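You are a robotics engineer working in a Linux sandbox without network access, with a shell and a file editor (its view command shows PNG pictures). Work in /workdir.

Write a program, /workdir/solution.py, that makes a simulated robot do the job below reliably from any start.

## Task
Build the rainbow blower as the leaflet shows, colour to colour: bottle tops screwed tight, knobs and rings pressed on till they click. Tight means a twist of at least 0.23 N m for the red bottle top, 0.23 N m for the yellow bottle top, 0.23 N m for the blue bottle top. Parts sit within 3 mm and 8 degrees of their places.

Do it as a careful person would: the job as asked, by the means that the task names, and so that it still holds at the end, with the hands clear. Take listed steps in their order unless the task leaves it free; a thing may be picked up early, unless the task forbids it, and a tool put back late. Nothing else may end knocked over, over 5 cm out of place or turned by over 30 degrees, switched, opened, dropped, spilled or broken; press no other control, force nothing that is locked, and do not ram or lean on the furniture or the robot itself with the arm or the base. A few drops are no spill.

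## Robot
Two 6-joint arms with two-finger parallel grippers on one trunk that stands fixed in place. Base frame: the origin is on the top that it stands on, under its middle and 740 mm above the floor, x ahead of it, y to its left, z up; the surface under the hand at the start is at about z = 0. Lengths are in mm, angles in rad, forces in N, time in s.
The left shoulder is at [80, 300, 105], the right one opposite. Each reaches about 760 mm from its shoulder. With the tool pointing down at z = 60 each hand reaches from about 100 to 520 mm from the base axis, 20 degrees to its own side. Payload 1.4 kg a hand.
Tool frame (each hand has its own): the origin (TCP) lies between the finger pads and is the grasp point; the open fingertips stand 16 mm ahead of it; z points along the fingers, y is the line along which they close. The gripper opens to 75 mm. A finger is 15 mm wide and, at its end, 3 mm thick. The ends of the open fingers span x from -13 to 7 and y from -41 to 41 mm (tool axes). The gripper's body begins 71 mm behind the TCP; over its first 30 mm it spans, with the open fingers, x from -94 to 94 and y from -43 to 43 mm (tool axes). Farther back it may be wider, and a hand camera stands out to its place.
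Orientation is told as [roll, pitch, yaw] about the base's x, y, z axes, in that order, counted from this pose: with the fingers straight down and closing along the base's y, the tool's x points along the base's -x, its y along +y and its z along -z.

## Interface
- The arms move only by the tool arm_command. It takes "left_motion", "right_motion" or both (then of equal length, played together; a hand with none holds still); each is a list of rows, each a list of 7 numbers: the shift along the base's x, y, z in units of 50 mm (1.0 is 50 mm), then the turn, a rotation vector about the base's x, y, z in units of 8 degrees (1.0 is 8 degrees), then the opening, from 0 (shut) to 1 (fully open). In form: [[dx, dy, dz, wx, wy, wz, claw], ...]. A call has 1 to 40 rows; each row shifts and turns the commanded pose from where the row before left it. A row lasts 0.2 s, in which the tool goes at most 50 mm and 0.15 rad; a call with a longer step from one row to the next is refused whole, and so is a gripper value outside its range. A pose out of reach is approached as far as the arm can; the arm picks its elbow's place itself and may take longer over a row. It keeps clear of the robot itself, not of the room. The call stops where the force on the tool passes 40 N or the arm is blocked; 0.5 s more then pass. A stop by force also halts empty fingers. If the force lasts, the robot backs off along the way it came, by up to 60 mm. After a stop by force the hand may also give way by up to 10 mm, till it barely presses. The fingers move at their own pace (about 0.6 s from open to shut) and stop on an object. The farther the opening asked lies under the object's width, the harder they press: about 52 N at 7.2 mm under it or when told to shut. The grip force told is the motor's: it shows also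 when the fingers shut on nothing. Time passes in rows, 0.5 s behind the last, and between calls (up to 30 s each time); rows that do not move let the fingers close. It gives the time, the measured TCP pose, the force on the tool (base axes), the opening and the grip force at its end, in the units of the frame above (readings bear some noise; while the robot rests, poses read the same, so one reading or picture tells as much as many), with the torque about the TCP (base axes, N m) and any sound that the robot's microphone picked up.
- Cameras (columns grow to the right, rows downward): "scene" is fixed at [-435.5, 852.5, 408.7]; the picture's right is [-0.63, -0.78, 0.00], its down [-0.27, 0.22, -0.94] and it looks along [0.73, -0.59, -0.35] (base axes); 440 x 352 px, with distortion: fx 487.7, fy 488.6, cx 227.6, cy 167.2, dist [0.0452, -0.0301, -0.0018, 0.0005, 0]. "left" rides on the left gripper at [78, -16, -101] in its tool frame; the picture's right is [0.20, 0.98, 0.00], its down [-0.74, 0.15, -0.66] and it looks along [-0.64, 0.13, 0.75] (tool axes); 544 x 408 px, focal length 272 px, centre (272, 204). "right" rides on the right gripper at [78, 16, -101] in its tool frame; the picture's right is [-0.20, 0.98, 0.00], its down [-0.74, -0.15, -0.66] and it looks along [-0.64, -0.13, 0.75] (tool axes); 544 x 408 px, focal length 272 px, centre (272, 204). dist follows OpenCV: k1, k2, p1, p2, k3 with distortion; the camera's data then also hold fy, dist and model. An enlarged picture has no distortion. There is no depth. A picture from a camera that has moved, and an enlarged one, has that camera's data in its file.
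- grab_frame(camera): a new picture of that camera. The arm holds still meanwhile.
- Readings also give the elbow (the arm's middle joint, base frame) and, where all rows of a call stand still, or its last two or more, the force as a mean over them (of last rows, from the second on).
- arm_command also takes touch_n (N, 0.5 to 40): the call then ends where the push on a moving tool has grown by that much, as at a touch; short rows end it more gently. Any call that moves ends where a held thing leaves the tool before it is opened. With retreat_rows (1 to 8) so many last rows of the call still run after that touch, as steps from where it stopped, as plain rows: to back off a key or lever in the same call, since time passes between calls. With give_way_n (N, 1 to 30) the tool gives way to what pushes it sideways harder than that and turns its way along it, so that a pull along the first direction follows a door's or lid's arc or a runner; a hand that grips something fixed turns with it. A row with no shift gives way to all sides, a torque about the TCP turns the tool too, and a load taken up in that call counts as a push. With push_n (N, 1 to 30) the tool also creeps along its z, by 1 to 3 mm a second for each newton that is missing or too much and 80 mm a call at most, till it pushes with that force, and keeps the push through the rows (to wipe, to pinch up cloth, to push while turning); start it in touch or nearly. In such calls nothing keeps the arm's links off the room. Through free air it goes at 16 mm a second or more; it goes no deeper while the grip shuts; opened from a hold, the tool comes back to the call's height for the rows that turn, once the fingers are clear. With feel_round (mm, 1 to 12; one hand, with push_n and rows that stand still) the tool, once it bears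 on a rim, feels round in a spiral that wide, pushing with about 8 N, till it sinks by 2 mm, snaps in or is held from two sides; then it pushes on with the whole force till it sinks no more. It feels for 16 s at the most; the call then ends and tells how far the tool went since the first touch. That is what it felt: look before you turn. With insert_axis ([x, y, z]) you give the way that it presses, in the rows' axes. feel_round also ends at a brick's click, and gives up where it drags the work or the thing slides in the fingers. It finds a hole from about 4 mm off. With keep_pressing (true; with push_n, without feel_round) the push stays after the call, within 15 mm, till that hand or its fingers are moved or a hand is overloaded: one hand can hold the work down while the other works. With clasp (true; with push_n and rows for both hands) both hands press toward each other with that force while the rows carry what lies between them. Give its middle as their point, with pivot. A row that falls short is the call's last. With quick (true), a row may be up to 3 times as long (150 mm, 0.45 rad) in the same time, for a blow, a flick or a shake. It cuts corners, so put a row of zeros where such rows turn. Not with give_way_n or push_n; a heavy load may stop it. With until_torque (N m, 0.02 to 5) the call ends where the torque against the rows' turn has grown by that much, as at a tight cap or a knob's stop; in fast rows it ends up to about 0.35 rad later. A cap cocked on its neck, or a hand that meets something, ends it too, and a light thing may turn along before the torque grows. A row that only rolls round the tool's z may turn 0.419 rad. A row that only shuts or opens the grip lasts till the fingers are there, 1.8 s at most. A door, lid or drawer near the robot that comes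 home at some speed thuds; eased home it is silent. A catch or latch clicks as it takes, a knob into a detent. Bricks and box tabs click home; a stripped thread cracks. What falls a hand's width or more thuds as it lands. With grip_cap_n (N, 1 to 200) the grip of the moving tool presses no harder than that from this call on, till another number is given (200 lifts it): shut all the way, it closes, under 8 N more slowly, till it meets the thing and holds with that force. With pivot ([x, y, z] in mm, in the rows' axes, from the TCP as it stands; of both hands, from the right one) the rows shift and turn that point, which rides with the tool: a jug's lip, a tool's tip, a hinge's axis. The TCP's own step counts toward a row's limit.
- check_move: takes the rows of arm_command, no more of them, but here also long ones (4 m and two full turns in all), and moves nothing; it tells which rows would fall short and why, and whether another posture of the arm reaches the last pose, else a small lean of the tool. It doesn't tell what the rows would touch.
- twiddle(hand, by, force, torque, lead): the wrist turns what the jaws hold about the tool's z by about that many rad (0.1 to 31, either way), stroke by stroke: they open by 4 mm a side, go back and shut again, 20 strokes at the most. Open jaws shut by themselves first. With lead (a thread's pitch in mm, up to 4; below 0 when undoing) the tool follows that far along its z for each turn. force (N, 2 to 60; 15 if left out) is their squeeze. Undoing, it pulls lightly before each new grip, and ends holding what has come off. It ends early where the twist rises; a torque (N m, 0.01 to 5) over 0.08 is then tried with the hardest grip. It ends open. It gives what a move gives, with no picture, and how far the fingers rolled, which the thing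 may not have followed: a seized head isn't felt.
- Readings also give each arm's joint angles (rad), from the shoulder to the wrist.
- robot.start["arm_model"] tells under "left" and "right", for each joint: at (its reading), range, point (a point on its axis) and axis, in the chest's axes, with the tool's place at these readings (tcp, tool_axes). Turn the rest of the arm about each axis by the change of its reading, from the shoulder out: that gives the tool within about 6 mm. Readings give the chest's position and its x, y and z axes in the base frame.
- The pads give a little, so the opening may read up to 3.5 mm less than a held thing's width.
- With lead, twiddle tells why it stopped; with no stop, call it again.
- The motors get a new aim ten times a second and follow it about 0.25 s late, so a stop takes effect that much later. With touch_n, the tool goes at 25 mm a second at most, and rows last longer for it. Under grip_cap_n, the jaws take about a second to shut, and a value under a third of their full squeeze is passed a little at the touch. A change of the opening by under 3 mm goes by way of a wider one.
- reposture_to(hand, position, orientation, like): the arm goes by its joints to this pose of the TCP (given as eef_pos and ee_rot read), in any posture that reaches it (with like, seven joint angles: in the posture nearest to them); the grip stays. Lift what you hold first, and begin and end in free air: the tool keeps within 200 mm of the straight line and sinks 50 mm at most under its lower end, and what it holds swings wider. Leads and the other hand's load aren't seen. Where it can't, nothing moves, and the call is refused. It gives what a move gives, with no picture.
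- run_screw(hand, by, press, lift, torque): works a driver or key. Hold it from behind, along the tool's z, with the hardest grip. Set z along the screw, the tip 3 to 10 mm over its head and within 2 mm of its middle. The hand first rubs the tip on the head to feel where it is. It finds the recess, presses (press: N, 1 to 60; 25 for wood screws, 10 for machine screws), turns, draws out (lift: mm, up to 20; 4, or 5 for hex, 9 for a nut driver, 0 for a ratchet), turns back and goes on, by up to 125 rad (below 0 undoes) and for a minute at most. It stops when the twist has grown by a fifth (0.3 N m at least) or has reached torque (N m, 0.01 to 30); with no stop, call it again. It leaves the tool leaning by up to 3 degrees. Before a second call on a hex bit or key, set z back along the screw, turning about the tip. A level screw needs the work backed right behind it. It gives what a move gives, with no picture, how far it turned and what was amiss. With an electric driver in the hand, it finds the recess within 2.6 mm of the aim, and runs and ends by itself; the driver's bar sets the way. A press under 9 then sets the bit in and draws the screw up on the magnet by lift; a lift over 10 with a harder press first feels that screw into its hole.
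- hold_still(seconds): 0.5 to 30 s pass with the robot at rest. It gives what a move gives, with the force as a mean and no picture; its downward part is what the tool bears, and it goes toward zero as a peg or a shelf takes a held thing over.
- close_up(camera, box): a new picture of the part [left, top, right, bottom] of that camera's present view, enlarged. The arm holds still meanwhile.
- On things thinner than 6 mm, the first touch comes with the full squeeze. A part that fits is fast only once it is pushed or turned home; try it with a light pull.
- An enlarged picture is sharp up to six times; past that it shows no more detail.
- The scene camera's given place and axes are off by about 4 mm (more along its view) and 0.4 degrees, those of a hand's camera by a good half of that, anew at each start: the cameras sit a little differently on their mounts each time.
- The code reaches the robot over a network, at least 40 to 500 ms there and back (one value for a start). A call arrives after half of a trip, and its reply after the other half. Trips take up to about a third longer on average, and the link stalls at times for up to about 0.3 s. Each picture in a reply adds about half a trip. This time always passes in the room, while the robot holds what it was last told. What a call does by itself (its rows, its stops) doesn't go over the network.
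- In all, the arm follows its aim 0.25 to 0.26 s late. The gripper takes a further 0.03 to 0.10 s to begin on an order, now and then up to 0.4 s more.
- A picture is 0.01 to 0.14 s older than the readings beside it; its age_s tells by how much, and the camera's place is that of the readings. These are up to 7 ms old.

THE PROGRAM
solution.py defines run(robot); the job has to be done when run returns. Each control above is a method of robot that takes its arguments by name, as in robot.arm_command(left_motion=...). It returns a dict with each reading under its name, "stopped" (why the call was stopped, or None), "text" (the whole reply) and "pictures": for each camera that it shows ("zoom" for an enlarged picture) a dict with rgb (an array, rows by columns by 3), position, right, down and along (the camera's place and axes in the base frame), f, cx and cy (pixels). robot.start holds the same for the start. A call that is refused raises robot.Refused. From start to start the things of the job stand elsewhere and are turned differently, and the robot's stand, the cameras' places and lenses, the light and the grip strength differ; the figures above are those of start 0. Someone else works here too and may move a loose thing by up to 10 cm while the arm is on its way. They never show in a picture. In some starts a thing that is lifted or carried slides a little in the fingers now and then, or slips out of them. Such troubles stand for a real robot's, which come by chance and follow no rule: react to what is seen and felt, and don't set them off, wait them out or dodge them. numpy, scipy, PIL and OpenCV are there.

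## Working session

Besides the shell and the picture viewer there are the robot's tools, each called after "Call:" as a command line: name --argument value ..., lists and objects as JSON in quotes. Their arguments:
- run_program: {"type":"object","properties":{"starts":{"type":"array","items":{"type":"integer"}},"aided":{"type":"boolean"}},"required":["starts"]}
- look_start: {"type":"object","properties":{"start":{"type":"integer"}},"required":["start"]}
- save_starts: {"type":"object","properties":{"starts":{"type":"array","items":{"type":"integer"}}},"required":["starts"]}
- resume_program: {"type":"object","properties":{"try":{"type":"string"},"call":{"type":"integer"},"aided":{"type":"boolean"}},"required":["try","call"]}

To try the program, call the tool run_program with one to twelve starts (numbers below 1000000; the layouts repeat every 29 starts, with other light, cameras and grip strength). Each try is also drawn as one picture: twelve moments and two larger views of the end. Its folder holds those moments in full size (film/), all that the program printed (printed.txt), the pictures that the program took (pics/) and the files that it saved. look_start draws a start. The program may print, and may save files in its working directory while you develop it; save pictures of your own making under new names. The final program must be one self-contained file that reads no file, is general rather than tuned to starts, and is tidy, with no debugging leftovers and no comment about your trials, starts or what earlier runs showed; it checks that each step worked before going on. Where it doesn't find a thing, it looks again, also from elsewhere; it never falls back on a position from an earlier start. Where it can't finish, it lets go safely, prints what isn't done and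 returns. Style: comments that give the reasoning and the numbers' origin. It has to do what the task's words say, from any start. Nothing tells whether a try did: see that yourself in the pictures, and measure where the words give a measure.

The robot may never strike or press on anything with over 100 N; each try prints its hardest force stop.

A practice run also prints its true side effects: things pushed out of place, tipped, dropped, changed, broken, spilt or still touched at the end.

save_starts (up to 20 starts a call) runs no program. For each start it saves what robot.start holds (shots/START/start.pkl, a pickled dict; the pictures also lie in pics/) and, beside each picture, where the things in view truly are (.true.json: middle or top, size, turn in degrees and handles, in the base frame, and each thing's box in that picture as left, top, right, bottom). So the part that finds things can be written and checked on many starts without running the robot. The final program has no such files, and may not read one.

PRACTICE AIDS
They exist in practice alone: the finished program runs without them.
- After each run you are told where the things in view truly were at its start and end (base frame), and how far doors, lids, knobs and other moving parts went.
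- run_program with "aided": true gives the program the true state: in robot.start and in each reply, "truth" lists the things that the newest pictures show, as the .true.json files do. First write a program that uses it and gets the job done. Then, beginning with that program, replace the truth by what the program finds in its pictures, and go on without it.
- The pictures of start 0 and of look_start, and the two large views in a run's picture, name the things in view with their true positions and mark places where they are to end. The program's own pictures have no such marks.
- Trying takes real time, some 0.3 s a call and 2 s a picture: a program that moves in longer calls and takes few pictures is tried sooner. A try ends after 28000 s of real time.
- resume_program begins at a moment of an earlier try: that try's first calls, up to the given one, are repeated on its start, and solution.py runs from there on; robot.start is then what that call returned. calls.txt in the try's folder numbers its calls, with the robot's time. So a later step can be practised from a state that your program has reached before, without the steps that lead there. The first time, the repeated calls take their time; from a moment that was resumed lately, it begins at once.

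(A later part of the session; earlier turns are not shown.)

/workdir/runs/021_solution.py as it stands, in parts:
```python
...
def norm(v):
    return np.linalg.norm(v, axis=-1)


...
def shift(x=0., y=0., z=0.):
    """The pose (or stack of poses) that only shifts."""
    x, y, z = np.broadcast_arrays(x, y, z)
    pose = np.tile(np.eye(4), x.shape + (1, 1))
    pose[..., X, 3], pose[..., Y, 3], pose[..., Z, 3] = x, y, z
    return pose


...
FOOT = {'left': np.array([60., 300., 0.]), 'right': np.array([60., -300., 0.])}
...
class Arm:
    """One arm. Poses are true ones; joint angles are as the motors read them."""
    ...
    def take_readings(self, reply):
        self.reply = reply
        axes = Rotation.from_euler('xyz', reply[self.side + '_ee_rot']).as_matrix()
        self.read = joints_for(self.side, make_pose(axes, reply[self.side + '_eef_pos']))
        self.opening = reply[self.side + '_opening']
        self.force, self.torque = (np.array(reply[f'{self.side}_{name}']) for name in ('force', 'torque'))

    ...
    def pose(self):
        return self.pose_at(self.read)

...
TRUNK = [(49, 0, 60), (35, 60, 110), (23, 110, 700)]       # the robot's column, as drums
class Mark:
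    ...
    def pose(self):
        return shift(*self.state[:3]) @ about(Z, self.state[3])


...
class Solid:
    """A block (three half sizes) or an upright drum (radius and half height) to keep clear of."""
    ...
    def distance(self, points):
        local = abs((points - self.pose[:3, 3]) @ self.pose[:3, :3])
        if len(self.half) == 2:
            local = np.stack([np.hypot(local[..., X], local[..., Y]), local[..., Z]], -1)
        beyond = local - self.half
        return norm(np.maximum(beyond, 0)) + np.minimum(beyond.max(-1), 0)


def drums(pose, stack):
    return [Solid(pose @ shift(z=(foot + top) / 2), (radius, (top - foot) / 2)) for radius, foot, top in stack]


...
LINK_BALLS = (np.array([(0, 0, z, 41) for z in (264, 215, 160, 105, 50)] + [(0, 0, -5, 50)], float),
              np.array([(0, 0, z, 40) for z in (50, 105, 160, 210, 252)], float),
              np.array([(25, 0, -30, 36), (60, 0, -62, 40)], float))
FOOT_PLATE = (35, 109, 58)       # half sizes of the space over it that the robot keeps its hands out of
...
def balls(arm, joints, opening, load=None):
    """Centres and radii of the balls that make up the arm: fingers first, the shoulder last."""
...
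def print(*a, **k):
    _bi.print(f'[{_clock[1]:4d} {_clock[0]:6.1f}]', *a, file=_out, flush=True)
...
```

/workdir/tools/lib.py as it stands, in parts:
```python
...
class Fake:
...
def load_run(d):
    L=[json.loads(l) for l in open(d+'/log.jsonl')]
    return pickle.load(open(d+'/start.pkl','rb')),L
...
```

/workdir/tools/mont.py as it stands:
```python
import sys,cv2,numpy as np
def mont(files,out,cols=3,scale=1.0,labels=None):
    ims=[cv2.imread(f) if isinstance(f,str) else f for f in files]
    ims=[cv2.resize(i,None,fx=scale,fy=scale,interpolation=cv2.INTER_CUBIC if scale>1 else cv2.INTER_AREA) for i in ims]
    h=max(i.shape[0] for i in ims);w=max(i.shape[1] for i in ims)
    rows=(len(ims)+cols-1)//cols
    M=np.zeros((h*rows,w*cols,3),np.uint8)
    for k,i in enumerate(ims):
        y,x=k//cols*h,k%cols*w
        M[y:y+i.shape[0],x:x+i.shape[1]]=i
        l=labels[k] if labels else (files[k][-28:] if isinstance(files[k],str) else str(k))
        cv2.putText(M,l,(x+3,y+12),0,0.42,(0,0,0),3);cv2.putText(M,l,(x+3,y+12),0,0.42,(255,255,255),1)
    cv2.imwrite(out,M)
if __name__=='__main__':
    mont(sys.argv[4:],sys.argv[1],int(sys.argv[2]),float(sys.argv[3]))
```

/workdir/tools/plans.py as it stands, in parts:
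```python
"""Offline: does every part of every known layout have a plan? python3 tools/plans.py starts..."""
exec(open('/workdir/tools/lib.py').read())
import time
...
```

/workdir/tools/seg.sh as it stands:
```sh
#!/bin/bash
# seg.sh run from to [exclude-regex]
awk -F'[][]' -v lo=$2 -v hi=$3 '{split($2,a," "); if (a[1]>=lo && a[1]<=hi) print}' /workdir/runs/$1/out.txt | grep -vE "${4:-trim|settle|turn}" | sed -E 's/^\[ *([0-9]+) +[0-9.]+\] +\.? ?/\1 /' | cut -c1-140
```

```bash
cd /workdir && tools/seg.sh 021_start6 135 225 'XXX' | head -120; python3 - <<'E'
import json,numpy as np
L=[json.loads(l) for l in open('/workdir/runs/021_start6/log.jsonl')]
for r in L[160:183]:
    print(r['n'],r['call'],r.get('time_s'),r.get('left_eef_pos'),r.get('left_force'),r.get('left_opening'),r.get('right_eef_pos'),r.get('stopped'),len(r['args'].get('left_motion',[])), {k:v for k,v in r['args'].items() if 'motion' not in k})
E
```

```text
136 sight red knob 0.97 83 [-0.77, 0.37, 0.09, -0.47, -0.12, 0.0]
136 box 0.97 345 [2.34, -1.45, 2.07, -0.31, -0.37, 0.06]
136 off [-1.63, -3.41, 30.12] 0.86
137 settle [-0.44, 0.37, 0.33]
137 trim [-0.44, 0.37]
139 sight red knob 0.97 84 [-0.27, 0.18, 0.12, 0.14, 0.04, 0.0]
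139 box 0.91 313 [-0.71, -1.45, 1.98, -0.3, -0.26, -0.24]
139 off [-1.0, 0.41, 19.75] 0.27
140 settle [-0.02, -1.11, 0.56]
140 trim [-0.02, -1.11]
141 trim [1.25, 0.94]
142 trim [-0.2, -0.41]
142 lower [-0.41, 0.21, 16.35] [-0.8, 0.3, -0.1] 
143 lower [0.12, 1.94, 15.53] [-0.6, 0.0, 1.5] 
144 lower [1.21, 4.18, 15.21] [0.4, 1.7, 3.2] 
148 sight red knob 0.95 58 [0.66, -0.15, -0.04, 0.14, -0.48, -0.0]
148 box 0.91 323 [0.35, 0.62, 1.9, -0.18, -0.47, 0.12]
148 off [0.31, -1.38, 29.38] 0.83
149 settle [-1.07, -0.16, -3.34]
150 settle [0.24, 0.83, 0.51]
150 trim [0.24, 0.83]
152 sight red knob 0.87 69 [-0.35, -0.07, -0.2, -0.39, 0.31, -0.01]
152 box 0.94 310 [0.52, 0.7, 1.89, -0.24, -0.42, 0.11]
152 off [1.5, -1.03, 19.35] 0.75
153 settle [0.14, 0.37, 1.11]
153 trim [0.14, 0.37]
154 felt [8.02, 16.18, 2.5] [-0.4, -0.4, 0.4]  nd): it sank and bears again, or is held from
158 sight red knob 0.83 58 [0.89, -0.46, -0.14, -0.91, -0.72, 0.01]
158 box 0.91 310 [-0.46, -0.86, 2.14, -0.23, -0.37, -0.15]
158 off [-1.74, -1.86, 24.7] 0.58
159 settle [-0.67, 0.4, -4.22]
160 settle [0.87, -1.05, 1.83]
160 trim [0.87, -1.05]
162 sight red knob 0.99 74 [-1.2, 0.61, 0.25, 1.21, 1.97, 0.0]
162 box 0.91 298 [0.03, -0.07, 1.63, -0.16, -0.37, 0.01]
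162 off [-1.86, -2.04, 18.84] 2.41
163 settle [-0.17, 0.44, -2.16]
163 trim [-0.17, 0.44]
164 felt [10.06, 15.64, -2.55] [0.1, 0.5, 8.0]  
168 sight red knob 0.28 20 [-0.14, -0.16, 0.15, 0.42, 1.03, -0.02]
168 sight red knob 0.22 16 [2.73, -1.17, 0.25, -3.94, -10.81, 0.15]
168 sight red knob 0.71 49 [-2.89, 1.09, -0.33, 4.34, 13.84, -0.17]
168 sight red knob 0.27 23 [0.47, -0.47, -2.86, -0.14, 0.86, -0.07]
168 sight red knob 0.32 22 [-4.06, 1.27, 1.96, -0.91, 1.49, -0.21]
168 sight red knob 0.31 18 [3.15, -1.4, -4.01, -3.93, -10.88, 0.16]
168 sight red knob 0.17 12 [-4.31, 1.31, -2.35, 4.14, 11.53, -0.12]
168 sight red knob 0.12 9 [2.64, 0.27, 1.75, -4.77, -10.95, -0.02]
168 sight red knob 0.09 7 [-2.72, 0.81, 2.75, 4.19, 11.01, -0.1]
168 sight red knob 0.17 12 [5.17, -2.04, 1.26, -8.72, -22.33, 0.18]
168 sight red knob 0.51 35 [-4.69, 1.45, -0.64, 6.87, 19.33, -0.06]
168 sight red knob 0.2 9 [-2.6, 0.69, -8.01, 0.33, -0.4, 0.07]
168 sight red knob 0.0 0 [0.9, -0.27, 7.94, 0.0, 0.0, 0.0]
168 sight red knob 0.22 13 [5.61, -2.25, -3.24, -8.07, -22.64, 0.44]
168 sight red knob 0.33 27 [-6.24, 1.8, -4.22, 7.42, 23.48, -0.11]
168 sight red knob 0.13 8 [5.24, -2.1, 3.38, -8.19, -22.59, 0.39]
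168 sight red knob 0.0 0 [-5.49, 1.86, 3.22, 8.95, 22.37, -0.23]
168 sight red knob 0.18 9 [-0.54, -0.12, -7.23, -4.13, -11.53, 0.18]
168 sight red knob 0.18 8 [-4.7, 1.46, -7.82, 4.52, 10.96, -0.1]
168 sight red knob 0.0 0 [4.0, -1.26, 10.0, -4.28, -10.97, 0.09]
168 sight red knob 0.0 0 [-1.87, 0.8, 7.99, 4.32, 11.19, -0.11]
168 sight red knob 0.32 18 [3.81, -1.59, -3.91, -7.85, -22.44, 0.49]
168 sight red knob 0.23 17 [-6.15, 1.98, -4.67, 9.05, 23.86, -0.21]
168 sight red knob 0.0 0 [6.26, -2.29, 10.1, -8.64, -22.35, 0.21]
168 sight red knob 0.0 0 [-4.57, 1.85, 8.66, 8.65, 22.39, -0.21]
168 box 0.84 284 [-10.02, 4.95, 1.32, -0.18, -0.26, 3.47]
168 off [5.47, 10.09, 4.49] 7.23
169 settle [-10.5, 4.59, 15.35]
171 settle [-10.24, 4.37, 15.15]
173 settle [-10.12, 4.39, 14.76]
175 settle [-10.11, 4.41, 14.77]
175 trim [-10.11, 4.41]
176 trim [-10.1, 4.41]
177 trim [-10.0, 4.41]
178 TROUBLE red knob: the left hand is held up short of its aim
183 sight red knob 0.66 63 [2.24, 0.78, -0.89, 4.88, -4.75, -1.94]
183 sight red knob 0.24 27 [4.42, -0.14, -3.11, -0.17, -7.42, 2.96]
183 sight red knob 0.33 39 [-1.63, 2.41, -0.16, 2.85, 10.75, -6.22]
183 sight red knob 0.06 7 [-2.71, 0.52, -3.41, -0.55, 0.12, 0.38]
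183 sight red knob 0.17 20 [2.43, 2.32, 0.67, -0.53, -1.06, 0.85]
183 sight red knob 0.26 32 [3.22, 0.36, -3.23, -2.41, -7.9, 4.63]
183 sight red knob 0.35 34 [-2.33, 1.89, 0.53, 3.21, 9.89, -6.25]
183 sight red knob 0.29 31 [4.43, 1.7, 0.1, -0.07, -12.66, 5.18]
183 sight red knob 0.12 14 [1.84, 3.15, 2.33, 2.17, 10.77, -5.58]
183 sight red knob 0.1 9 [7.1, -1.93, -1.68, -4.75, -20.57, 11.17]
183 sight red knob 0.46 43 [-3.38, 3.72, 4.53, 7.1, 19.02, -13.39]
183 sight red knob 0.06 8 [-6.28, -1.22, -6.26, -0.34, -0.6, 0.51]
183 sight red knob 0.0 0 [4.69, 2.23, 6.08, 0.0, 0.0, 0.0]
183 sight red knob 0.14 15 [3.19, -1.68, -3.98, -4.28, -20.74, 11.01]
183 sight red knob 0.13 14 [-5.49, 2.94, 1.44, 4.89, 20.36, -11.3]
183 sight red knob 0.25 23 [6.7, -0.02, 0.49, -5.26, -20.82, 11.54]
183 sight red knob 0.32 30 [-2.78, 4.47, 5.39, 5.13, 23.97, -12.79]
183 sight red knob 0.13 18 [-3.56, -2.93, -8.91, -2.92, -11.14, 6.31]
183 sight red knob 0.0 0 [-6.77, -0.16, -4.79, 2.43, 10.3, -5.65]
183 sight red knob 0.0 0 [7.26, 1.02, 4.94, -2.36, -10.34, 5.61]
183 sight red knob 0.0 0 [2.51, 3.61, 7.71, 2.36, 10.34, -5.61]
183 sight red knob 0.15 20 [-0.37, -3.34, -9.09, -3.99, -21.63, 11.28]
183 sight red knob 0.0 0 [-8.35, 1.09, -2.9, 4.68, 20.75, -11.18]
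183 sight red knob 0.0 0 [9.46, -0.61, 4.01, -4.65, -20.79, 11.22]
183 sight red knob 0.0 0 [0.8, 5.11, 9.76, 4.73, 20.69, -11.22]
184 settle [-14.87, 72.98, 11.49]
186 settle [26.16, -44.43, 9.89]
188 settle [-5.74, 3.66, -14.2]
189 settle [-1.48, 1.84, -2.65]
189 trim [-1.48, 1.84]
189 lower [1.48, -1.84, 8.65] [0.3, 0.0, 1.4] 
190 lower [2.26, -3.67, 4.49] [0.1, -0.2, 1.0] 
191 lower [1.27, -4.71, 0.45] [0.4, 0.4, 1.3] 
192 lower [1.91, -5.83, -3.3] [0.2, 0.7, 2.4] 
193 lower [1.82, -6.13, -3.5] [-1.5, 0.7, 5.4] 
196 choose 4.64 left 8 [182.26, 41.7, 0.0] None
198 moved red knob [4.01, -15.18, -0.65] 0.98 48
199 choose 4.65 left 8 [186.27, 26.52, -0.0] None
202 sight red knob 0.85 90 [8.65, -2.3, 0.62, -0.08, 0.16, -0.0]
203 settle [-0.58, 2.6, -0.72]
203 trim [-0.58, 2.6]
205 sight red knob 0.87 138 [1.32, -1.2, 0.66, 0.16, 0.02, 0.0]
206 settle [0.18, 1.82, -1.18]
206 trim [0.18, 1.82]
207 trim [0.23, -1.01]
208 gripped 22.7 [1.03, -0.36, 0.17]
161 grab_frame None None None None None None 0 {'camera': 'left'}
162 close_up None None None None None None 0 {'camera': 'left', 'box': [182, 109, 359, 242]}
163 arm_command 200.8 [279.6, 200.3, 80.5] [0.8, -1.5, 0.7] 22.8 [238.4, -299.5, 164.0] None 2 {}
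164 arm_command 219.9 [289.2, 193.7, 58.2] [0.1, 0.5, 8.0] 22.8 [238.5, -299.5, 164.1] None 2 {'push_n': 8, 'feel_round': 4, 'insert_axis': [0, 0, -1]}
165 arm_command 220.9 [273.7, 197.7, 65.7] [5.5, -1.3, -1.5] 22.8 [238.5, -299.5, 164.1] None 2 {}
166 arm_command 221.7 [273.7, 197.7, 65.7] [5.4, -2.3, -2.2] 22.8 [238.5, -299.5, 164.1] None 5 {}
167 grab_frame None None None None None None 0 {'camera': 'left'}
168 close_up None None None None None None 0 {'camera': 'left', 'box': [182, 109, 359, 242]}
169 arm_command 223.4 [273.6, 197.7, 65.8] [5.4, -1.0, -3.2] 22.8 [238.5, -299.5, 164.1] None 3 {}
170 arm_command 224.2 [273.5, 197.7, 65.8] [5.0, -2.7, -2.5] 22.8 [238.5, -299.5, 164.1] None 4 {}
171 arm_command 224.9 [273.4, 197.9, 66.0] [4.2, -1.8, -2.6] 22.8 [238.5, -299.5, 164.1] None 4 {}
172 arm_command 225.7 [273.3, 197.9, 66.4] [4.4, -1.5, -1.4] 22.8 [238.5, -299.5, 164.1] None 5 {}
173 arm_command 226.4 [273.3, 197.9, 66.4] [3.4, -1.8, -1.6] 22.8 [238.5, -299.5, 164.1] None 4 {}
174 arm_command 227.2 [273.3, 197.9, 66.4] [2.8, -2.0, -1.2] 22.8 [238.5, -299.5, 164.1] None 6 {}
175 arm_command 228.0 [273.3, 197.9, 66.4] [4.5, -1.4, -1.5] 22.8 [238.5, -299.5, 164.1] None 5 {}
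176 arm_command 228.8 [273.3, 197.9, 66.5] [3.8, -1.1, -1.6] 22.8 [238.5, -299.5, 164.1] None 2 {}
177 arm_command 229.5 [273.2, 197.9, 66.5] [4.8, -0.8, -1.4] 22.8 [238.5, -299.5, 164.1] None 2 {}
178 arm_command 230.3 [273.2, 197.9, 66.5] [4.8, -2.1, -2.2] 22.5 [238.5, -299.5, 164.1] None 2 {}
179 arm_command 231.3 [273.2, 197.9, 66.5] [4.5, -2.2, -2.0] 22.5 [238.5, -299.5, 164.1] None 2 {}
180 arm_command 232.0 [273.2, 197.9, 66.6] [5.2, -2.0, -1.9] 22.5 [238.5, -299.5, 164.1] None 2 {}
181 arm_command 234.9 [303.2, -60.5, 58.6] [-3.2, 17.9, 28.5] 23.3 [238.5, -299.6, 164.1] None 11 {}
182 grab_frame None None None None None None 0 {'camera': 'left'}
183 close_up None None None None None None 0 {'camera': 'left', 'box': [183, 109, 359, 241]}
```

```bash
cd /workdir && python3 - <<'E'
import json,numpy as np
L=[json.loads(l) for l in open('/workdir/runs/021_start6/log.jsonl')]
for n in (141,142,143,144,145,153,154,155,156,163,164,165,166,169,170,179,180,181):
    r=L[n-1]
    print(r['n'],r.get('left_eef_pos'),r.get('left_ee_rot'),r.get('left_joint angles'),r.get('left_force'),r.get('left_torque'))
    print('    ',np.round(np.sum(r['args']['left_motion'],0)[:6]*[50,50,50,8,8,8],1).tolist(), r['text'].split('\n')[0][:420])
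E
```

```text
141 [280.6, 202.2, 78.6] [-0.013, -0.696, -0.779] [0.26, -0.543, 0.0, 2.499, 0.564, 1.236, -0.415] [-0.7, 0.0, 1.0] [0.05, 0.02, 0.01]
     [-0.4, -1.9, 0.5, -0.6, 0.1, -0.4] time_s: 181.9
142 [281.9, 203.4, 78.6] [-0.005, -0.696, -0.773] [0.258, -0.545, 0.0, 2.499, 0.56, 1.244, -0.41] [-0.8, 0.3, -0.1] [0.02, 0.02, 0.03]
     [1.5, 1.7, -0.0, 0.5, -0.3, 0.4] time_s: 182.9
143 [283.4, 203.0, 77.8] [0.0, -0.703, -0.777] [0.26, -0.545, 0.0, 2.508, 0.543, 1.246, -0.41] [-0.6, 0.0, 1.5] [0.01, 0.05, 0.02]
     [-0.1, 0.0, -4.0, 0.0, 0.0, -0.0] time_s: 184.3
144 [285.3, 202.1, 77.5] [0.007, -0.714, -0.782] [0.26, -0.545, 0.0, 2.513, 0.525, 1.246, -0.408] [0.4, 1.7, 3.2] [0.07, 0.04, 0.01]
     [-0.2, 0.0, -4.0, 0.0, 0.0, -0.0] time_s: 185.6
145 [281.7, 204.3, 87.5] [0.002, -0.702, -0.778] [0.255, -0.559, 0.0, 2.473, 0.595, 1.243, -0.415] [0.3, -2.6, -1.5] [0.05, 0.0, 0.02]
     [2.1, -0.5, 21.1, -0.2, -0.9, 0.0] time_s: 186.4
153 [279.7, 201.3, 77.5] [-0.024, -0.678, -0.386] [0.412, -0.583, 0.0, 2.525, 0.522, 1.562, 0.021] [0.9, 0.3, 1.0] [-0.01, 0.07, 0.01]
     [1.0, 2.5, -5.1, 1.4, 0.2, -0.0] time_s: 191.5
154 [293.8, 195.3, 64.2] [-0.023, -0.759, -0.391] [0.414, -0.572, 0.0, 2.616, 0.337, 1.564, 0.016] [-0.4, -0.4, 0.4] [-0.02, -0.02, 0.01]
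     [0.0, 0.0, 0.0, 0.0, 0.0, 0.0] time_s: 195.2
155 [292.9, 195.4, 89.5] [-0.023, -0.747, -0.393] [0.415, -0.586, 0.0, 2.515, 0.468, 1.564, 0.016] [1.6, 0.6, -1.8] [-0.02, -0.04, -0.03]
     [1.3, -0.5, 31.1, -0.2, -0.4, 0.0] time_s: 196.2
156 [277.5, 202.8, 86.7] [-0.023, -0.661, -0.38] [0.414, -0.586, 0.0, 2.484, 0.583, 1.569, 0.026] [-0.5, 1.2, -1.5] [-0.01, -0.02, 0.0]
     [-14.5, 6.4, -2.8, 2.0, 4.9, 0.8] time_s: 197.2
163 [279.6, 200.3, 80.5] [-0.023, -0.699, -0.376] [0.426, -0.606, 0.0, 2.534, 0.515, 1.581, 0.038] [0.8, -1.5, 0.7] [0.04, -0.01, -0.02]
     [1.4, -1.0, 1.0, -1.9, -2.5, 0.1] time_s: 200.8
164 [289.2, 193.7, 58.2] [-0.032, -0.913, -0.366] [0.447, -0.724, 0.0, 2.787, 0.166, 1.604, 0.049] [0.1, 0.5, 8.0] [0.03, 0.0, -0.04]
     [0.0, 0.0, 0.0, 0.0, 0.0, 0.0] time_s: 219.9
165 [273.7, 197.7, 65.7] [-0.035, -0.831, -0.375] [0.452, -0.752, 0.0, 2.712, 0.349, 1.592, 0.052] [5.5, -1.3, -1.5] [-0.03, -0.13, -0.06]
     [1.4, -0.6, 36.3, -0.2, -0.4, 0.0] time_s: 220.9
166 [273.7, 197.7, 65.7] [-0.035, -0.831, -0.375] [0.45, -0.752, 0.0, 2.712, 0.349, 1.592, 0.052] [5.4, -2.3, -2.2] [-0.09, -0.17, -0.01]
     [-8.4, 10.1, -1.4, 7.7, 9.8, -22.4] time_s: 221.7
169 [273.6, 197.7, 65.8] [-0.035, -0.831, -0.375] [0.45, -0.752, 0.0, 2.712, 0.351, 1.592, 0.052] [5.4, -1.0, -3.2] [-0.05, -0.15, -0.01]
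     [-14.6, 4.9, 13.5, -1.0, -7.0, 0.2] time_s: 223.4
170 [273.5, 197.7, 65.8] [-0.035, -0.831, -0.375] [0.452, -0.752, 0.0, 2.712, 0.351, 1.592, 0.052] [5.0, -2.7, -2.5] [-0.04, -0.13, -0.01]
     [-11.8, 5.8, 30.3, -2.2, -7.3, 0.3] time_s: 224.2
179 [273.2, 197.9, 66.5] [-0.037, -0.827, -0.375] [0.45, -0.754, 0.0, 2.709, 0.358, 1.592, 0.051] [4.5, -2.2, -2.0] [-0.07, -0.14, 0.02]
     [0.0, 0.0, 0.0, 0.0, 0.0, 0.0] time_s: 231.3
180 [273.2, 197.9, 66.6] [-0.037, -0.827, -0.375] [0.45, -0.754, 0.0, 2.709, 0.358, 1.592, 0.051] [5.2, -2.0, -1.9] [-0.03, -0.13, -0.02]
     [-13.9, 17.6, 19.8, 0.4, 0.3, 0.0] time_s: 232.0
181 [303.2, -60.5, 58.6] [-0.563, -0.349, -0.047] [0.845, 0.25, 0.0, 1.95, 0.307, 1.403, 0.75] [-3.2, 17.9, 28.5] [0.52, -0.17, 0.05]
     [14.8, -266.8, -57.4, -15.7, 33.9, 1.5] time_s: 234.9
```

```bash
cd /workdir && R=runs/021_start6; python3 tools/mont.py view/a.png 3 1 $R/p0151.png $R/p0152.png $R/p0161.png $R/p0162.png $R/p0167.png $R/p0168.png $R/p0182.png $R/p0183.png
```

```text
(no output)
```

View /workdir/view/a.png

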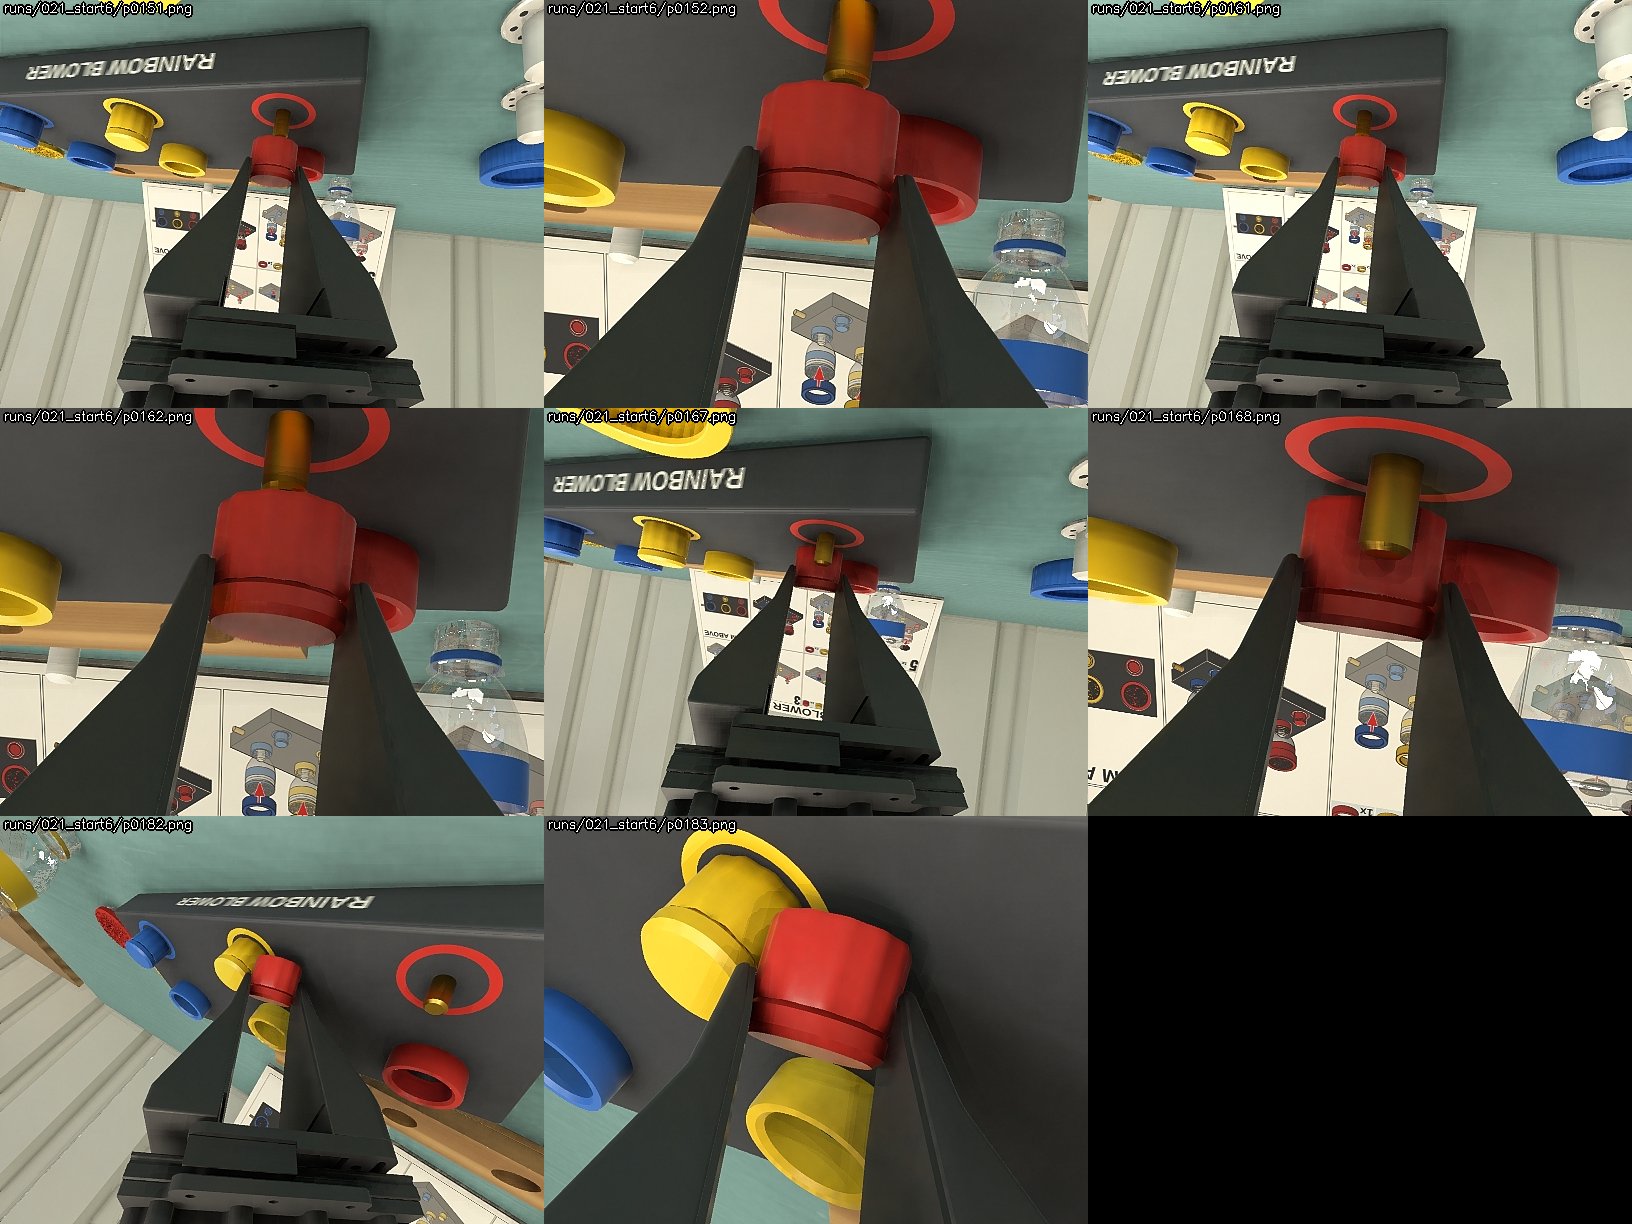

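```bash
cd /workdir && python3 - <<'E'
import json,numpy as np
L=[json.loads(l) for l in open('/workdir/runs/021_start6/log.jsonl')]
for n in (164,165,166,169):
    r=L[n-1]
    print(n,r['text'][:1500]); print([k for k in r.keys()])
E
```

```text
164 time_s: 219.9
left_eef_pos: [289.2, 193.7, 58.2]
left_ee_rot: [-0.032, -0.913, -0.366]
left_force: [0.1, 0.5, 8.0]
left_mean force: [0.15, 0.12, 8.01]
left_torque: [0.03, 0.0, -0.04]
left_opening: 22.8
left_gripper_force: 34.6
left_joint angles: [0.447, -0.724, 0.0, 2.787, 0.166, 1.604, 0.049]
left_elbow: [-80.2, 363.9, 301.4]
left hand out of reach, approached as far as the arm can: row 2 (row 2: the arm would meet the robot's body; short by 0.0 mm and 0.0 rad)
right_eef_pos: [238.5, -299.5, 164.1]
right_ee_rot: [0.0, -0.006, 0.006]
right_force: [-0.1, -0.1, -0.8]
right_mean force: [-0.35, 0.12, -0.14]
right_torque: [0.01, 0.01, 0.01]
right_opening: 34.0
right_gripper_force: 0.0
right_joint angles: [0.003, -0.182, 0.0, 1.834, 1.485, 1.571, -0.002]
right_elbow: [33.2, -300.5, 365.1]
left joints allow a turn about the tool's z of: [2.094, 0.0]
the left tool went since the first touch: [3.0, -1.5, -2.1]
chest position: [-0.0, -0.1, 105.1]
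chest axes: [[1.0, 0.0, 0.0001], [0.0, 1.0, 0.0001], [-0.0001, -0.0001, 1.0]]
['stopped', 'text', 'time_s', 'left_eef_pos', 'left_ee_rot', 'left_force', 'left_mean force', 'left_torque', 'left_opening', 'left_gripper_force', 'left_joint angles', 'left_elbow', 'left hand out of reach, approached as far as the arm can', 'right_eef_pos', 'right_ee_rot', 'right_force', 'right_mean force', 'right_torque', 'right_opening', 'right_gripper_force', 'right_joint angles', 'right_elbow', "left joints allow a turn about the tool's z of", 'the left tool went since the first touch', 'chest position', 'chest axes', 'truth', 'pics', 'call', 'n', 'real', 'args']
165 time_s: 220.9
left_eef_pos: [273.7, 197.7, 65.7]
left_ee_rot: [-0.035, -0.831, -0.375]
left_force: [5.5, -1.3, -1.5]
left_torque: [-0.03, -0.13, -0.06]
left_opening: 22.8
left_gripper_force: 34.8
left_joint angles: [0.452, -0.752, 0.0, 2.712, 0.349, 1.592, 0.052]
left_elbow: [-85.5, 369.0, 296.2]
right_eef_pos: [238.5, -299.5, 164.1]
right_ee_rot: [0.0, -0.006, 0.006]
right_force: [-0.9, 0.7, 0.7]
right_torque: [0.01, -0.02, -0.01]
right_opening: 34.0
right_gripper_force: 0.0
right_joint angles: [0.003, -0.182, 0.0, 1.834, 1.485, 1.571, -0.002]
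right_elbow: [33.2, -300.5, 365.1]
left joints allow a turn about the tool's z of: [0.0, -2.269]
chest position: [-0.0, -0.1, 105.1]
chest axes: [[1.0, 0.0, 0.0], [0.0, 1.0, 0.0], [0.0, 0.0, 1.0]]
['stopped', 'text', 'time_s', 'left_eef_pos', 'left_ee_rot', 'left_force', 'left_torque', 'left_opening', 'left_gripper_force', 'left_joint angles', 'left_elbow', 'right_eef_pos', 'right_ee_rot', 'right_force', 'right_torque', 'right_opening', 'right_gripper_force', 'right_joint angles', 'right_elbow', "left joints allow a turn about the tool's z of", 'chest position', 'chest axes', 'truth', 'pics', 'call', 'n', 'real', 'args']
166 time_s: 221.7
left_eef_pos: [273.7, 197.7, 65.7]
left_ee_rot: [-0.035, -0.831, -0.375]
left_force: [5.4, -2.3, -2.2]
left_torque: [-0.09, -0.17, -0.01]
left_opening: 22.8
left_gripper_force: 34.5
left_joint angles: [0.45, -0.752, 0.0, 2.712, 0.349, 1.592, 0.052]
left_elbow: [-85.5, 369.0, 296.2]
left hand out of reach, approached as far as the arm can: row 1 (row 1: the arm would meet the robot's body; short by 4.0 mm and 0.122 rad)
right_eef_pos: [238.5, -299.5, 164.1]
right_ee_rot: [0.0, -0.006, 0.006]
right_force: [0.0, -0.5, 0.1]
right_torque: [0.0, -0.01, -0.01]
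right_opening: 34.0
right_gripper_force: 0.1
right_joint angles: [0.003, -0.182, 0.0, 1.834, 1.485, 1.571, -0.002]
right_elbow: [33.2, -300.5, 365.1]
left joints allow a turn about the tool's z of: [0.0, -2.269]
chest position: [-0.0, -0.1, 105.1]
chest axes: [[1.0, 0.0, 0.0], [0.0, 1.0, 0.0], [0.0, 0.0, 1.0]]
['stopped', 'text', 'time_s', 'left_eef_pos', 'left_ee_rot', 'left_force', 'left_torque', 'left_opening', 'left_gripper_force', 'left_joint angles', 'left_elbow', 'left hand out of reach, approached as far as the arm can', 'right_eef_pos', 'right_ee_rot', 'right_force', 'right_torque', 'right_opening', 'right_gripper_force', 'right_joint angles', 'right_elbow', "left joints allow a turn about the tool's z of", 'chest position', 'chest axes', 'truth', 'pics', 'call', 'n', 'real', 'args']
169 time_s: 223.4
left_eef_pos: [273.6, 197.7, 65.8]
left_ee_rot: [-0.035, -0.831, -0.375]
left_force: [5.4, -1.0, -3.2]
left_torque: [-0.05, -0.15, -0.01]
left_opening: 22.8
left_gripper_force: 35.1
left_joint angles: [0.45, -0.752, 0.0, 2.712, 0.351, 1.592, 0.052]
left_elbow: [-85.5, 369.0, 296.2]
left hand out of reach, approached as far as the arm can: row 1 (row 1: the arm would meet the robot's body; short by 10.0 mm and 0.052 rad)
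right_eef_pos: [238.5, -299.5, 164.1]
right_ee_rot: [0.0, -0.006, 0.006]
right_force: [-0.4, 0.7, -0.5]
right_torque: [-0.01, 0.01, 0.02]
right_opening: 34.0
right_gripper_force: 0.1
right_joint angles: [0.003, -0.182, 0.0, 1.834, 1.485, 1.571, -0.002]
right_elbow: [33.2, -300.5, 365.1]
left joints allow a turn about the tool's z of: [0.0, -2.269]
chest position: [-0.0, -0.1, 105.1]
chest axes: [[1.0, 0.0, 0.0], [0.0, 1.0, 0.0], [0.0, 0.0, 1.0]]
['stopped', 'text', 'time_s', 'left_eef_pos', 'left_ee_rot', 'left_force', 'left_torque', 'left_opening', 'left_gripper_force', 'left_joint angles', 'left_elbow', 'left hand out of reach, approached as far as the arm can', 'right_eef_pos', 'right_ee_rot', 'right_force', 'right_torque', 'right_opening', 'right_gripper_force', 'right_joint angles', 'right_elbow', "left joints allow a turn about the tool's z of", 'chest position', 'chest axes', 'truth', 'pics', 'call', 'n', 'real', 'args']
```

```bash
cd /workdir && cat > tools/joins.py <<'E'
"""joins.py runs...: per join: kind, lean, number of line-ups (off notes), felt"""
import sys,re,glob,collections
S=collections.defaultdict(lambda:[0,0,0,0])
for pat in sys.argv[1:]:
  for f in sorted(glob.glob(f'/workdir/runs/{pat}_start*/out.txt')):
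    kind=None;cur=None
    for l in open(f):
        w=l[14:].replace('  . ','').split()
        if not w: continue
        if w[0]=='.': w=w[1:]
        if w[0]=='STEP': kind=w[1]
        if w[0]=='choose':
            cur=dict(kind=kind,lean=int(w[3]),offs=0,felt=0,counted=False)
        if cur and w[0]=='off':
            cur['offs']+=1;s=S[cur['kind'],cur['lean']]
            if cur['offs']==1: s[0]+=1
            if cur['offs']==3: s[2]+=1
            if cur['offs']==5: s[3]+=1
        if cur and w[0]=='felt':
            cur['felt']+=1
            if cur['felt']==1: S[cur['kind'],cur['lean']][1]+=1
for k in sorted(S): print(k,'n %d felt %d retry %d retry2 %d'%tuple(S[k]))
E
python3 tools/joins.py 020 021
```

```text
('bottle', 0) n 8 felt 2 retry 1 retry2 0
('bottle', 8) n 10 felt 1 retry 0 retry2 0
('bottle', 15) n 10 felt 0 retry 0 retry2 0
('bottle', 22) n 19 felt 1 retry 1 retry2 0
('bottle', 30) n 8 felt 2 retry 1 retry2 0
('bottle', 38) n 6 felt 0 retry 0 retry2 0
('bottle', 45) n 1 felt 0 retry 0 retry2 0
('knob', 0) n 4 felt 1 retry 1 retry2 0
('knob', 8) n 12 felt 2 retry 3 retry2 0
('knob', 15) n 47 felt 10 retry 4 retry2 1
('knob', 22) n 4 felt 2 retry 1 retry2 0
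('knob', 30) n 1 felt 1 retry 1 retry2 0
('knob', 38) n 3 felt 2 retry 1 retry2 1
('pad', 8) n 2 felt 1 retry 0 retry2 0
('pad', 15) n 33 felt 5 retry 0 retry2 0
('pad', 22) n 11 felt 3 retry 0 retry2 0
('pad', 30) n 7 felt 4 retry 0 retry2 0
('pad', 38) n 1 felt 1 retry 1 retry2 0
('ring', 15) n 22 felt 0 retry 0 retry2 0
('ring', 22) n 12 felt 1 retry 0 retry2 0
('ring', 30) n 6 felt 0 retry 0 retry2 0
('ring', 38) n 3 felt 2 retry 0 retry2 0
('valve', 0) n 2 felt 0 retry 0 retry2 0
('valve', 8) n 8 felt 0 retry 0 retry2 0
('valve', 15) n 40 felt 2 retry 1 retry2 0
('valve', 22) n 8 felt 0 retry 0 retry2 0
('valve', 30) n 4 felt 0 retry 0 retry2 0
('valve', 38) n 1 felt 0 retry 0 retry2 0
```

```bash
cd /workdir && cat > /tmp/short.py <<'E'
exec(open('/workdir/tools/lib.py').read())
import collections
keys=collections.Counter()
def limit(arm,joints,opening):
    centres,radii=balls(arm,joints,opening)
    hand, upper = slice(len(radii) - sum(map(len, LINK_BALLS))), slice(-len(LINK_BALLS[0]), None)
    a=(norm(centres[:, hand, None] - centres[:, None, upper]) - radii[upper]).min(-1)-radii[hand]
    b=np.min([Solid(shift(*foot), FOOT_PLATE).distance(centres[:, hand]) for foot in FOOT.values()],0)-radii[hand]
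    c=np.min([s.distance(centres) for s in drums(np.eye(4),TRUNK)],0)-radii
    return 'upper %.0f(%d) foot %.0f(%d) trunk %.0f(%d)'%(a.min(),a.argmin(),b.min(),b.argmin(),c.min(),c.argmin())
for d in sorted(glob.glob('/workdir/runs/02[01]_start*')):
    s,L=load_run(d);A={k:Arm(Fake(s),k) for k in FOOT};last=-9
    for r in L:
        for k in r: keys[k.replace('left','').replace('right','')]+=1
        for side in FOOT:
            t=r.get(side+' hand out of reach, approached as far as the arm can')
            if t:
                a=A[side];a.take_readings(r)
                if r['n']-last>3: print(d[14:],r['n'],side,a.read.round(2),a.pose[:3,3].round(),'op',a.opening,limit(a,a.read[None],a.opening),'|',len(r['args'][side+'_motion']),t[:110])
                last=r['n']
print(keys)
E
python3 /tmp/short.py
```

```text
020_start0 372 left [-0.89 -0.01  2.44 -0.42  0.3   0.15] [354.   2.  84.] op 72.8 upper 190(55) foot 169(57) trunk 168(57) | 2 row 1 (row 1: the arm can't take that pose from this posture; short by 0.0 mm and 0.07 rad)
020_start12 202 right [1.46 0.43 1.6  0.43 0.38 0.48] [ 70. 195.  83.] op 36.0 upper 234(55) foot 9(0) trunk 29(63) | 4 row 2 (row 2: the arm would meet the robot's body; short by 8.0 mm and 0.0 rad)
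020_start15 124 right [ 1.26  1.08  0.28  1.49  0.02 -0.05] [211. 183.  99.] op 34.2 upper 91(57) foot 100(0) trunk 87(66) | 18 row 1 (row 1: joint 4 at its end (1 is at the shoulder); short by 30.0 mm and 0.105 rad)
020_start15 255 left [-0.26 -0.52  2.42  1.29 -0.04  0.4 ] [138. 254.  75.] op 35.7 upper -0(12) foot 33(0) trunk 192(57) | 9 row 8 (row 8: the arm would meet the robot's body; short by 5.0 mm and 0.017 rad)
020_start15 269 left [-0.25 -0.51  2.47  1.23 -0.03  0.4 ] [140. 256.  60.] op 35.7 upper 0(15) foot 34(0) trunk 190(57) | 13 row 12 (row 12: the arm would meet the robot's body; short by 10.0 mm and 0.017 rad)
020_start19 460 left [-0.86  0.58  1.09  1.49 -0.27 -1.98] [334. -27. 114.] op 72.8 upper 177(55) foot 246(21) trunk 179(66) | 2 row 1 (row 1: joint 4 at its end (1 is at the shoulder); short by 0.0 mm and 0.07 rad)
020_start19 487 left [-0.87  0.44  1.33  1.04  0.12  0.5 ] [334. -28. 115.] op 73.7 upper 195(57) foot 241(57) trunk 176(61) | 2 row 1 (row 1: the arm can't take that pose from this posture; short by 0.0 mm and 0.07 rad)
020_start6 498 left [-0.69  0.54  1.17  1.48 -0.48 -1.85] [350.  10. 114.] op 72.8 upper 178(55) foot 270(39) trunk 202(71) | 2 row 1 (row 1: the arm can't take that pose from this posture; short by 0.0 mm and 0.052 rad)
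020_start8 212 left [ 0.09 -0.47  2.47  1.23  0.01  0.5 ] [151. 288.  57.] op 35.7 upper 1(15) foot 37(0) trunk 199(57) | 3 row 1 (row 1: the arm would meet the robot's body; short by 6.0 mm and 0.0 rad)
020_start8 222 left [-0.38 -0.53  2.45  1.25  0.   -0.86] [166. 294.  66.] op 35.6 upper 3(37) foot 48(25) trunk 207(71) | 10 row 7 (row 7: the arm would meet the robot's body; short by 11.0 mm and 0.017 rad)
020_start8 237 left [-0.36 -0.5   2.43  1.28 -0.   -0.8 ] [161. 295.  69.] op 35.7 upper 2(37) foot 43(25) trunk 207(71) | 11 row 10 (row 10: the arm would meet the robot's body; short by 7.0 mm and 0.07 rad)
021_start4 710 left [-0.85 -0.41  2.46  1.36  0.61  1.94] [182. 254.  59.] op 73.7 upper -1(18) foot 41(12) trunk 117(57) | 4 row 1 (row 1: the arm would meet the robot's body; short by 8.0 mm and 0.017 rad)
021_start6 164 left [-0.45 -0.72  2.79  0.17  0.03  0.05] [289. 194.  58.] op 22.8 upper 33(57) foot 39(57) trunk 205(71) | 2 row 2 (row 2: the arm would meet the robot's body; short by 0.0 mm and 0.0 rad)
021_start9 272 left [-0.65  0.49  1.25  1.47 -0.45 -1.83] [350.  38. 114.] op 73.4 upper 178(55) foot 258(36) trunk 203(71) | 2 row 1 (row 1: the arm can't take that pose from this posture; short by 0.0 mm and 0.052 rad)
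Counter({'_eef_pos': 23384, '_ee_rot': 23384, '_force': 23384, '_torque': 23384, '_opening': 23384, '_gripper_force': 23384, '_joint angles': 23384, '_elbow': 23384, 'stopped': 16789, 'text': 16789, 'truth': 16789, 'pics': 16789, 'call': 16789, 'n': 16789, 'real': 16789, 'args': 16789, 'time_s': 11692, " joints allow a turn about the tool's z of": 11692, 'chest position': 11692, 'chest axes': 11692, '_mean force': 10996, 'taken': 2977, 'stops so far': 521, 'heard': 114, '2.13 times; it has an f, cx and cy of its own': 65, ' hand out of reach, approached as far as the arm can': 62, 'the  tool went since the first touch': 51, '2.18 times; it has an f, cx and cy of its own': 48, '2.15 times; it has an f, cx and cy of its own': 42, '2.17 times; it has an f, cx and cy of its own': 42, '2.16 times; it has an f, cx and cy of its own': 38, '2.11 times; it has an f, cx and cy of its own': 35, '2.08 times; it has an f, cx and cy of its own': 35, '2.22 times; it has an f, cx and cy of its own': 33, '2.09 times; it has an f, cx and cy of its own': 33, '4.98 times; it has an f, cx and cy of its own': 33, '3.11 times; it has an f, cx and cy of its own': 31, '2.10 times; it has an f, cx and cy of its own': 31, '2.43 times; it has an f, cx and cy of its own': 30, '2.19 times; it has an f, cx and cy of its own': 30, '2.14 times; it has an f, cx and cy of its own': 29, '3.26 times; it has an f, cx and cy of its own': 29, '3.24 times; it has an f, cx and cy of its own': 27, '3.16 times; it has an f, cx and cy of its own': 27, '3.02 times; it has an f, cx and cy of its own': 27, '2.24 times; it has an f, cx and cy of its own': 27, '3.07 times; it has an f, cx and cy of its own': 27, '2.29 times; it has an f, cx and cy of its own': 26, '3.14 times; it has an f, cx and cy of its own': 25, '2.25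 times; it has an f, cx and cy of its own': 25, '2.41 times; it has an f, cx and cy of its own': 25, '3.09 times; it has an f, cx and cy of its own': 24, 'stopped in row 2 ( hand)': 23, '3.18 times; it has an f, cx and cy of its own': 23, '2.46 times; it has an f, cx and cy of its own': 23, '2.05 times; it has an f, cx and cy of its own': 23, '2.07 times; it has an f, cx and cy of its own': 23, '2.23 times; it has an f, cx and cy of its own': 23, '2.37 times; it has an f, cx and cy of its own': 23, '2.44 times; it has an f, cx and cy of its own': 22, '2.21 times; it has an f, cx and cy of its own': 22, '2.50 times; it has an f, cx and cy of its own': 21, '3.40 times; it has an f, cx and cy of its own': 21, '2.36 times; it has an f, cx and cy of its own': 20, '2.47 times; it has an f, cx and cy of its own': 20, '2.40 times; it has an f, cx and cy of its own': 19, '2.20 times; it has an f, cx and cy of its own': 19, '3.29 times; it has an f, cx and cy of its own': 19, '2.28 times; it has an f, cx and cy of its own': 19, '3.32 times; it has an f, cx and cy of its own': 18, '3.34 times; it has an f, cx and cy of its own': 18, '2.12 times; it has an f, cx and cy of its own': 18, '1.92 times; it has an f, cx and cy of its own': 18, '3.58 times; it has an f, cx and cy of its own': 18, '3.21 times; it has an f, cx and cy of its own': 17, '2.06 times; it has an f, cx and cy of its own': 17, '3.42 times; it has an f, cx and cy of its own': 17, '3.51 times; it has an f, cx and cy of its own': 16, '3.49 times; it has an f, cx and cy of its own': 16, '2.27 times; it has an f, cx and cy of its own': 16, '2.32 times; it has an f, cx and cy of its own': 16, '2.39 times; it has an f, cx and cy of its own': 16, '2.97 times; it has an f, cx and cy of its own': 15, '2.33 times; it has an f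, cx and cy of its own': 15, '2.98 times; it has an f, cx and cy of its own': 15, '2.96 times; it has an f, cx and cy of its own': 14, '3.43 times; it has an f, cx and cy of its own': 14, '2.03 times; it has an f, cx and cy of its own': 14, '3.37 times; it has an f, cx and cy of its own': 14, '3.20 times; it has an f, cx and cy of its own': 13, '2.31 times; it has an f, cx and cy of its own': 13, '2.01 times; it has an f, cx and cy of its own': 13, '3.04 times; it has an f, cx and cy of its own': 13, '4.99 times; it has an f, cx and cy of its own': 13, '3.53 times; it has an f, cx and cy of its own': 12, '3.44 times; it has an f, cx and cy of its own': 12, '2.02 times; it has an f, cx and cy of its own': 12, '3.06 times; it has an f, cx and cy of its own': 12, '1.96 times; it has an f, cx and cy of its own': 12, '2.53 times; it has an f, cx and cy of its own': 12, '3.00 times; it has an f, cx and cy of its own': 12, '2.99 times; it has an f, cx and cy of its own': 11, '3.60 times; it has an f, cx and cy of its own': 11, '1.98 times; it has an f, cx and cy of its own': 11, '2.48 times; it has an f, cx and cy of its own': 11, '2.94 times; it has an f, cx and cy of its own': 10, '2.04 times; it has an f, cx and cy of its own': 10, '2.91 times; it has an f, cx and cy of its own': 10, '1.90 times; it has an f, cx and cy of its own': 10, '3.28 times; it has an f, cx and cy of its own': 10, '3.55 times; it has an f, cx and cy of its own': 9, '3.56 times; it has an f, cx and cy of its own': 9, '2.45 times; it has an f, cx and cy of its own': 9, '2.34 times; it has an f, cx and cy of its own': 9, '3.05 times; it has an f, cx and cy of its own': 9, '3.46 times; it has an f, cx and cy of its own': 9, '3.68 times; it has an f, cx and cy of its own': 9, '1.88 times; it has an f, cx and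 cy of its own': 9, '3.22 times; it has an f, cx and cy of its own': 9, '3.74 times; it has an f, cx and cy of its own': 8, '3.19 times; it has an f, cx and cy of its own': 8, '2.52 times; it has an f, cx and cy of its own': 8, '1.97 times; it has an f, cx and cy of its own': 8, '2.55 times; it has an f, cx and cy of its own': 8, '1.93 times; it has an f, cx and cy of its own': 8, '3.13 times; it has an f, cx and cy of its own': 8, '3.36 times; it has an f, cx and cy of its own': 8, '1.91 times; it has an f, cx and cy of its own': 7, 'stopped in row 3 ( hand)': 7, '2.49 times; it has an f, cx and cy of its own': 7, '2.38 times; it has an f, cx and cy of its own': 7, '3.61 times; it has an f, cx and cy of its own': 7, '3.52 times; it has an f, cx and cy of its own': 6, '2.42 times; it has an f, cx and cy of its own': 6, '3.63 times; it has an f, cx and cy of its own': 5, '2.57 times; it has an f, cx and cy of its own': 5, '3.47 times; it has an f, cx and cy of its own': 5, '2.89 times; it has an f, cx and cy of its own': 5, '1.84 times; it has an f, cx and cy of its own': 5, '1.86 times; it has an f, cx and cy of its own': 5, '2.51 times; it has an f, cx and cy of its own': 5, '2.26 times; it has an f, cx and cy of its own': 5, '2.00 times; it has an f, cx and cy of its own': 5, '3.38 times; it has an f, cx and cy of its own': 5, '2.92 times; it has an f, cx and cy of its own': 5, '2.65 times; it has an f, cx and cy of its own': 5, '1.94 times; it has an f, cx and cy of its own': 5, '5.04 times; it has an f, cx and cy of its own': 5, '2.62 times; it has an f, cx and cy of its own': 4, '2.63 times; it has an f, cx and cy of its own': 4, '3.78 times; it has an f, cx and cy of its own': 4, '2.54 times; it has an f, cx and cy of its own': 4, 'stopped in row 4 ( hand)': 4, '1.85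 times; it has an f, cx and cy of its own': 4, '3.70 times; it has an f, cx and cy of its own': 4, '2.85 times; it has an f, cx and cy of its own': 4, '2.87 times; it has an f, cx and cy of its own': 4, '2.60 times; it has an f, cx and cy of its own': 4, '3.64 times; it has an f, cx and cy of its own': 4, '3.30 times; it has an f, cx and cy of its own': 3, '3.83 times; it has an f, cx and cy of its own': 3, '1.95 times; it has an f, cx and cy of its own': 3, '1.99 times; it has an f, cx and cy of its own': 3, '3.65 times; it has an f, cx and cy of its own': 3, '3.86 times; it has an f, cx and cy of its own': 3, '3.73 times; it has an f, cx and cy of its own': 3, '2.30 times; it has an f, cx and cy of its own': 3, '4.73 times; it has an f, cx and cy of its own': 2, '4.90 times; it has an f, cx and cy of its own': 2, '3.92 times; it has an f, cx and cy of its own': 2, '3.75 times; it has an f, cx and cy of its own': 2, '3.89 times; it has an f, cx and cy of its own': 2, '2.58 times; it has an f, cx and cy of its own': 2, '1.82 times; it has an f, cx and cy of its own': 2, '4.25 times; it has an f, cx and cy of its own': 2, '1.83 times; it has an f, cx and cy of its own': 2, '2.59 times; it has an f, cx and cy of its own': 2, '3.71 times; it has an f, cx and cy of its own': 2, '2.67 times; it has an f, cx and cy of its own': 2, '2.80 times; it has an f, cx and cy of its own': 2, '4.69 times; it has an f, cx and cy of its own': 2, '4.22 times; it has an f, cx and cy of its own': 2, '4.39 times; it has an f, cx and cy of its own': 1, '4.48 times; it has an f, cx and cy of its own': 1, '4.28 times; it has an f, cx and cy of its own': 1, '4.30 times; it has an f, cx and cy of its own': 1, '4.09 times; it has an f, cx and cy of its own': 1, '3.01 times; it has an f, cx and cy of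 its own': 1, '4.46 times; it has an f, cx and cy of its own': 1, '4.53 times; it has an f, cx and cy of its own': 1, '2.64 times; it has an f, cx and cy of its own': 1, '4.92 times; it has an f, cx and cy of its own': 1, '3.80 times; it has an f, cx and cy of its own': 1, '4.15 times; it has an f, cx and cy of its own': 1, 'stopped in row 1 ( hand)': 1, '1.89 times; it has an f, cx and cy of its own': 1, '1.87 times; it has an f, cx and cy of its own': 1, '2.88 times; it has an f, cx and cy of its own': 1, '1.79 times; it has an f, cx and cy of its own': 1, '1.73 times; it has an f, cx and cy of its own': 1, '4.86 times; it has an f, cx and cy of its own': 1, '3.91 times; it has an f, cx and cy of its own': 1, '3.94 times; it has an f, cx and cy of its own': 1, '2.68 times; it has an f, cx and cy of its own': 1, '1.77 times; it has an f, cx and cy of its own': 1})
```

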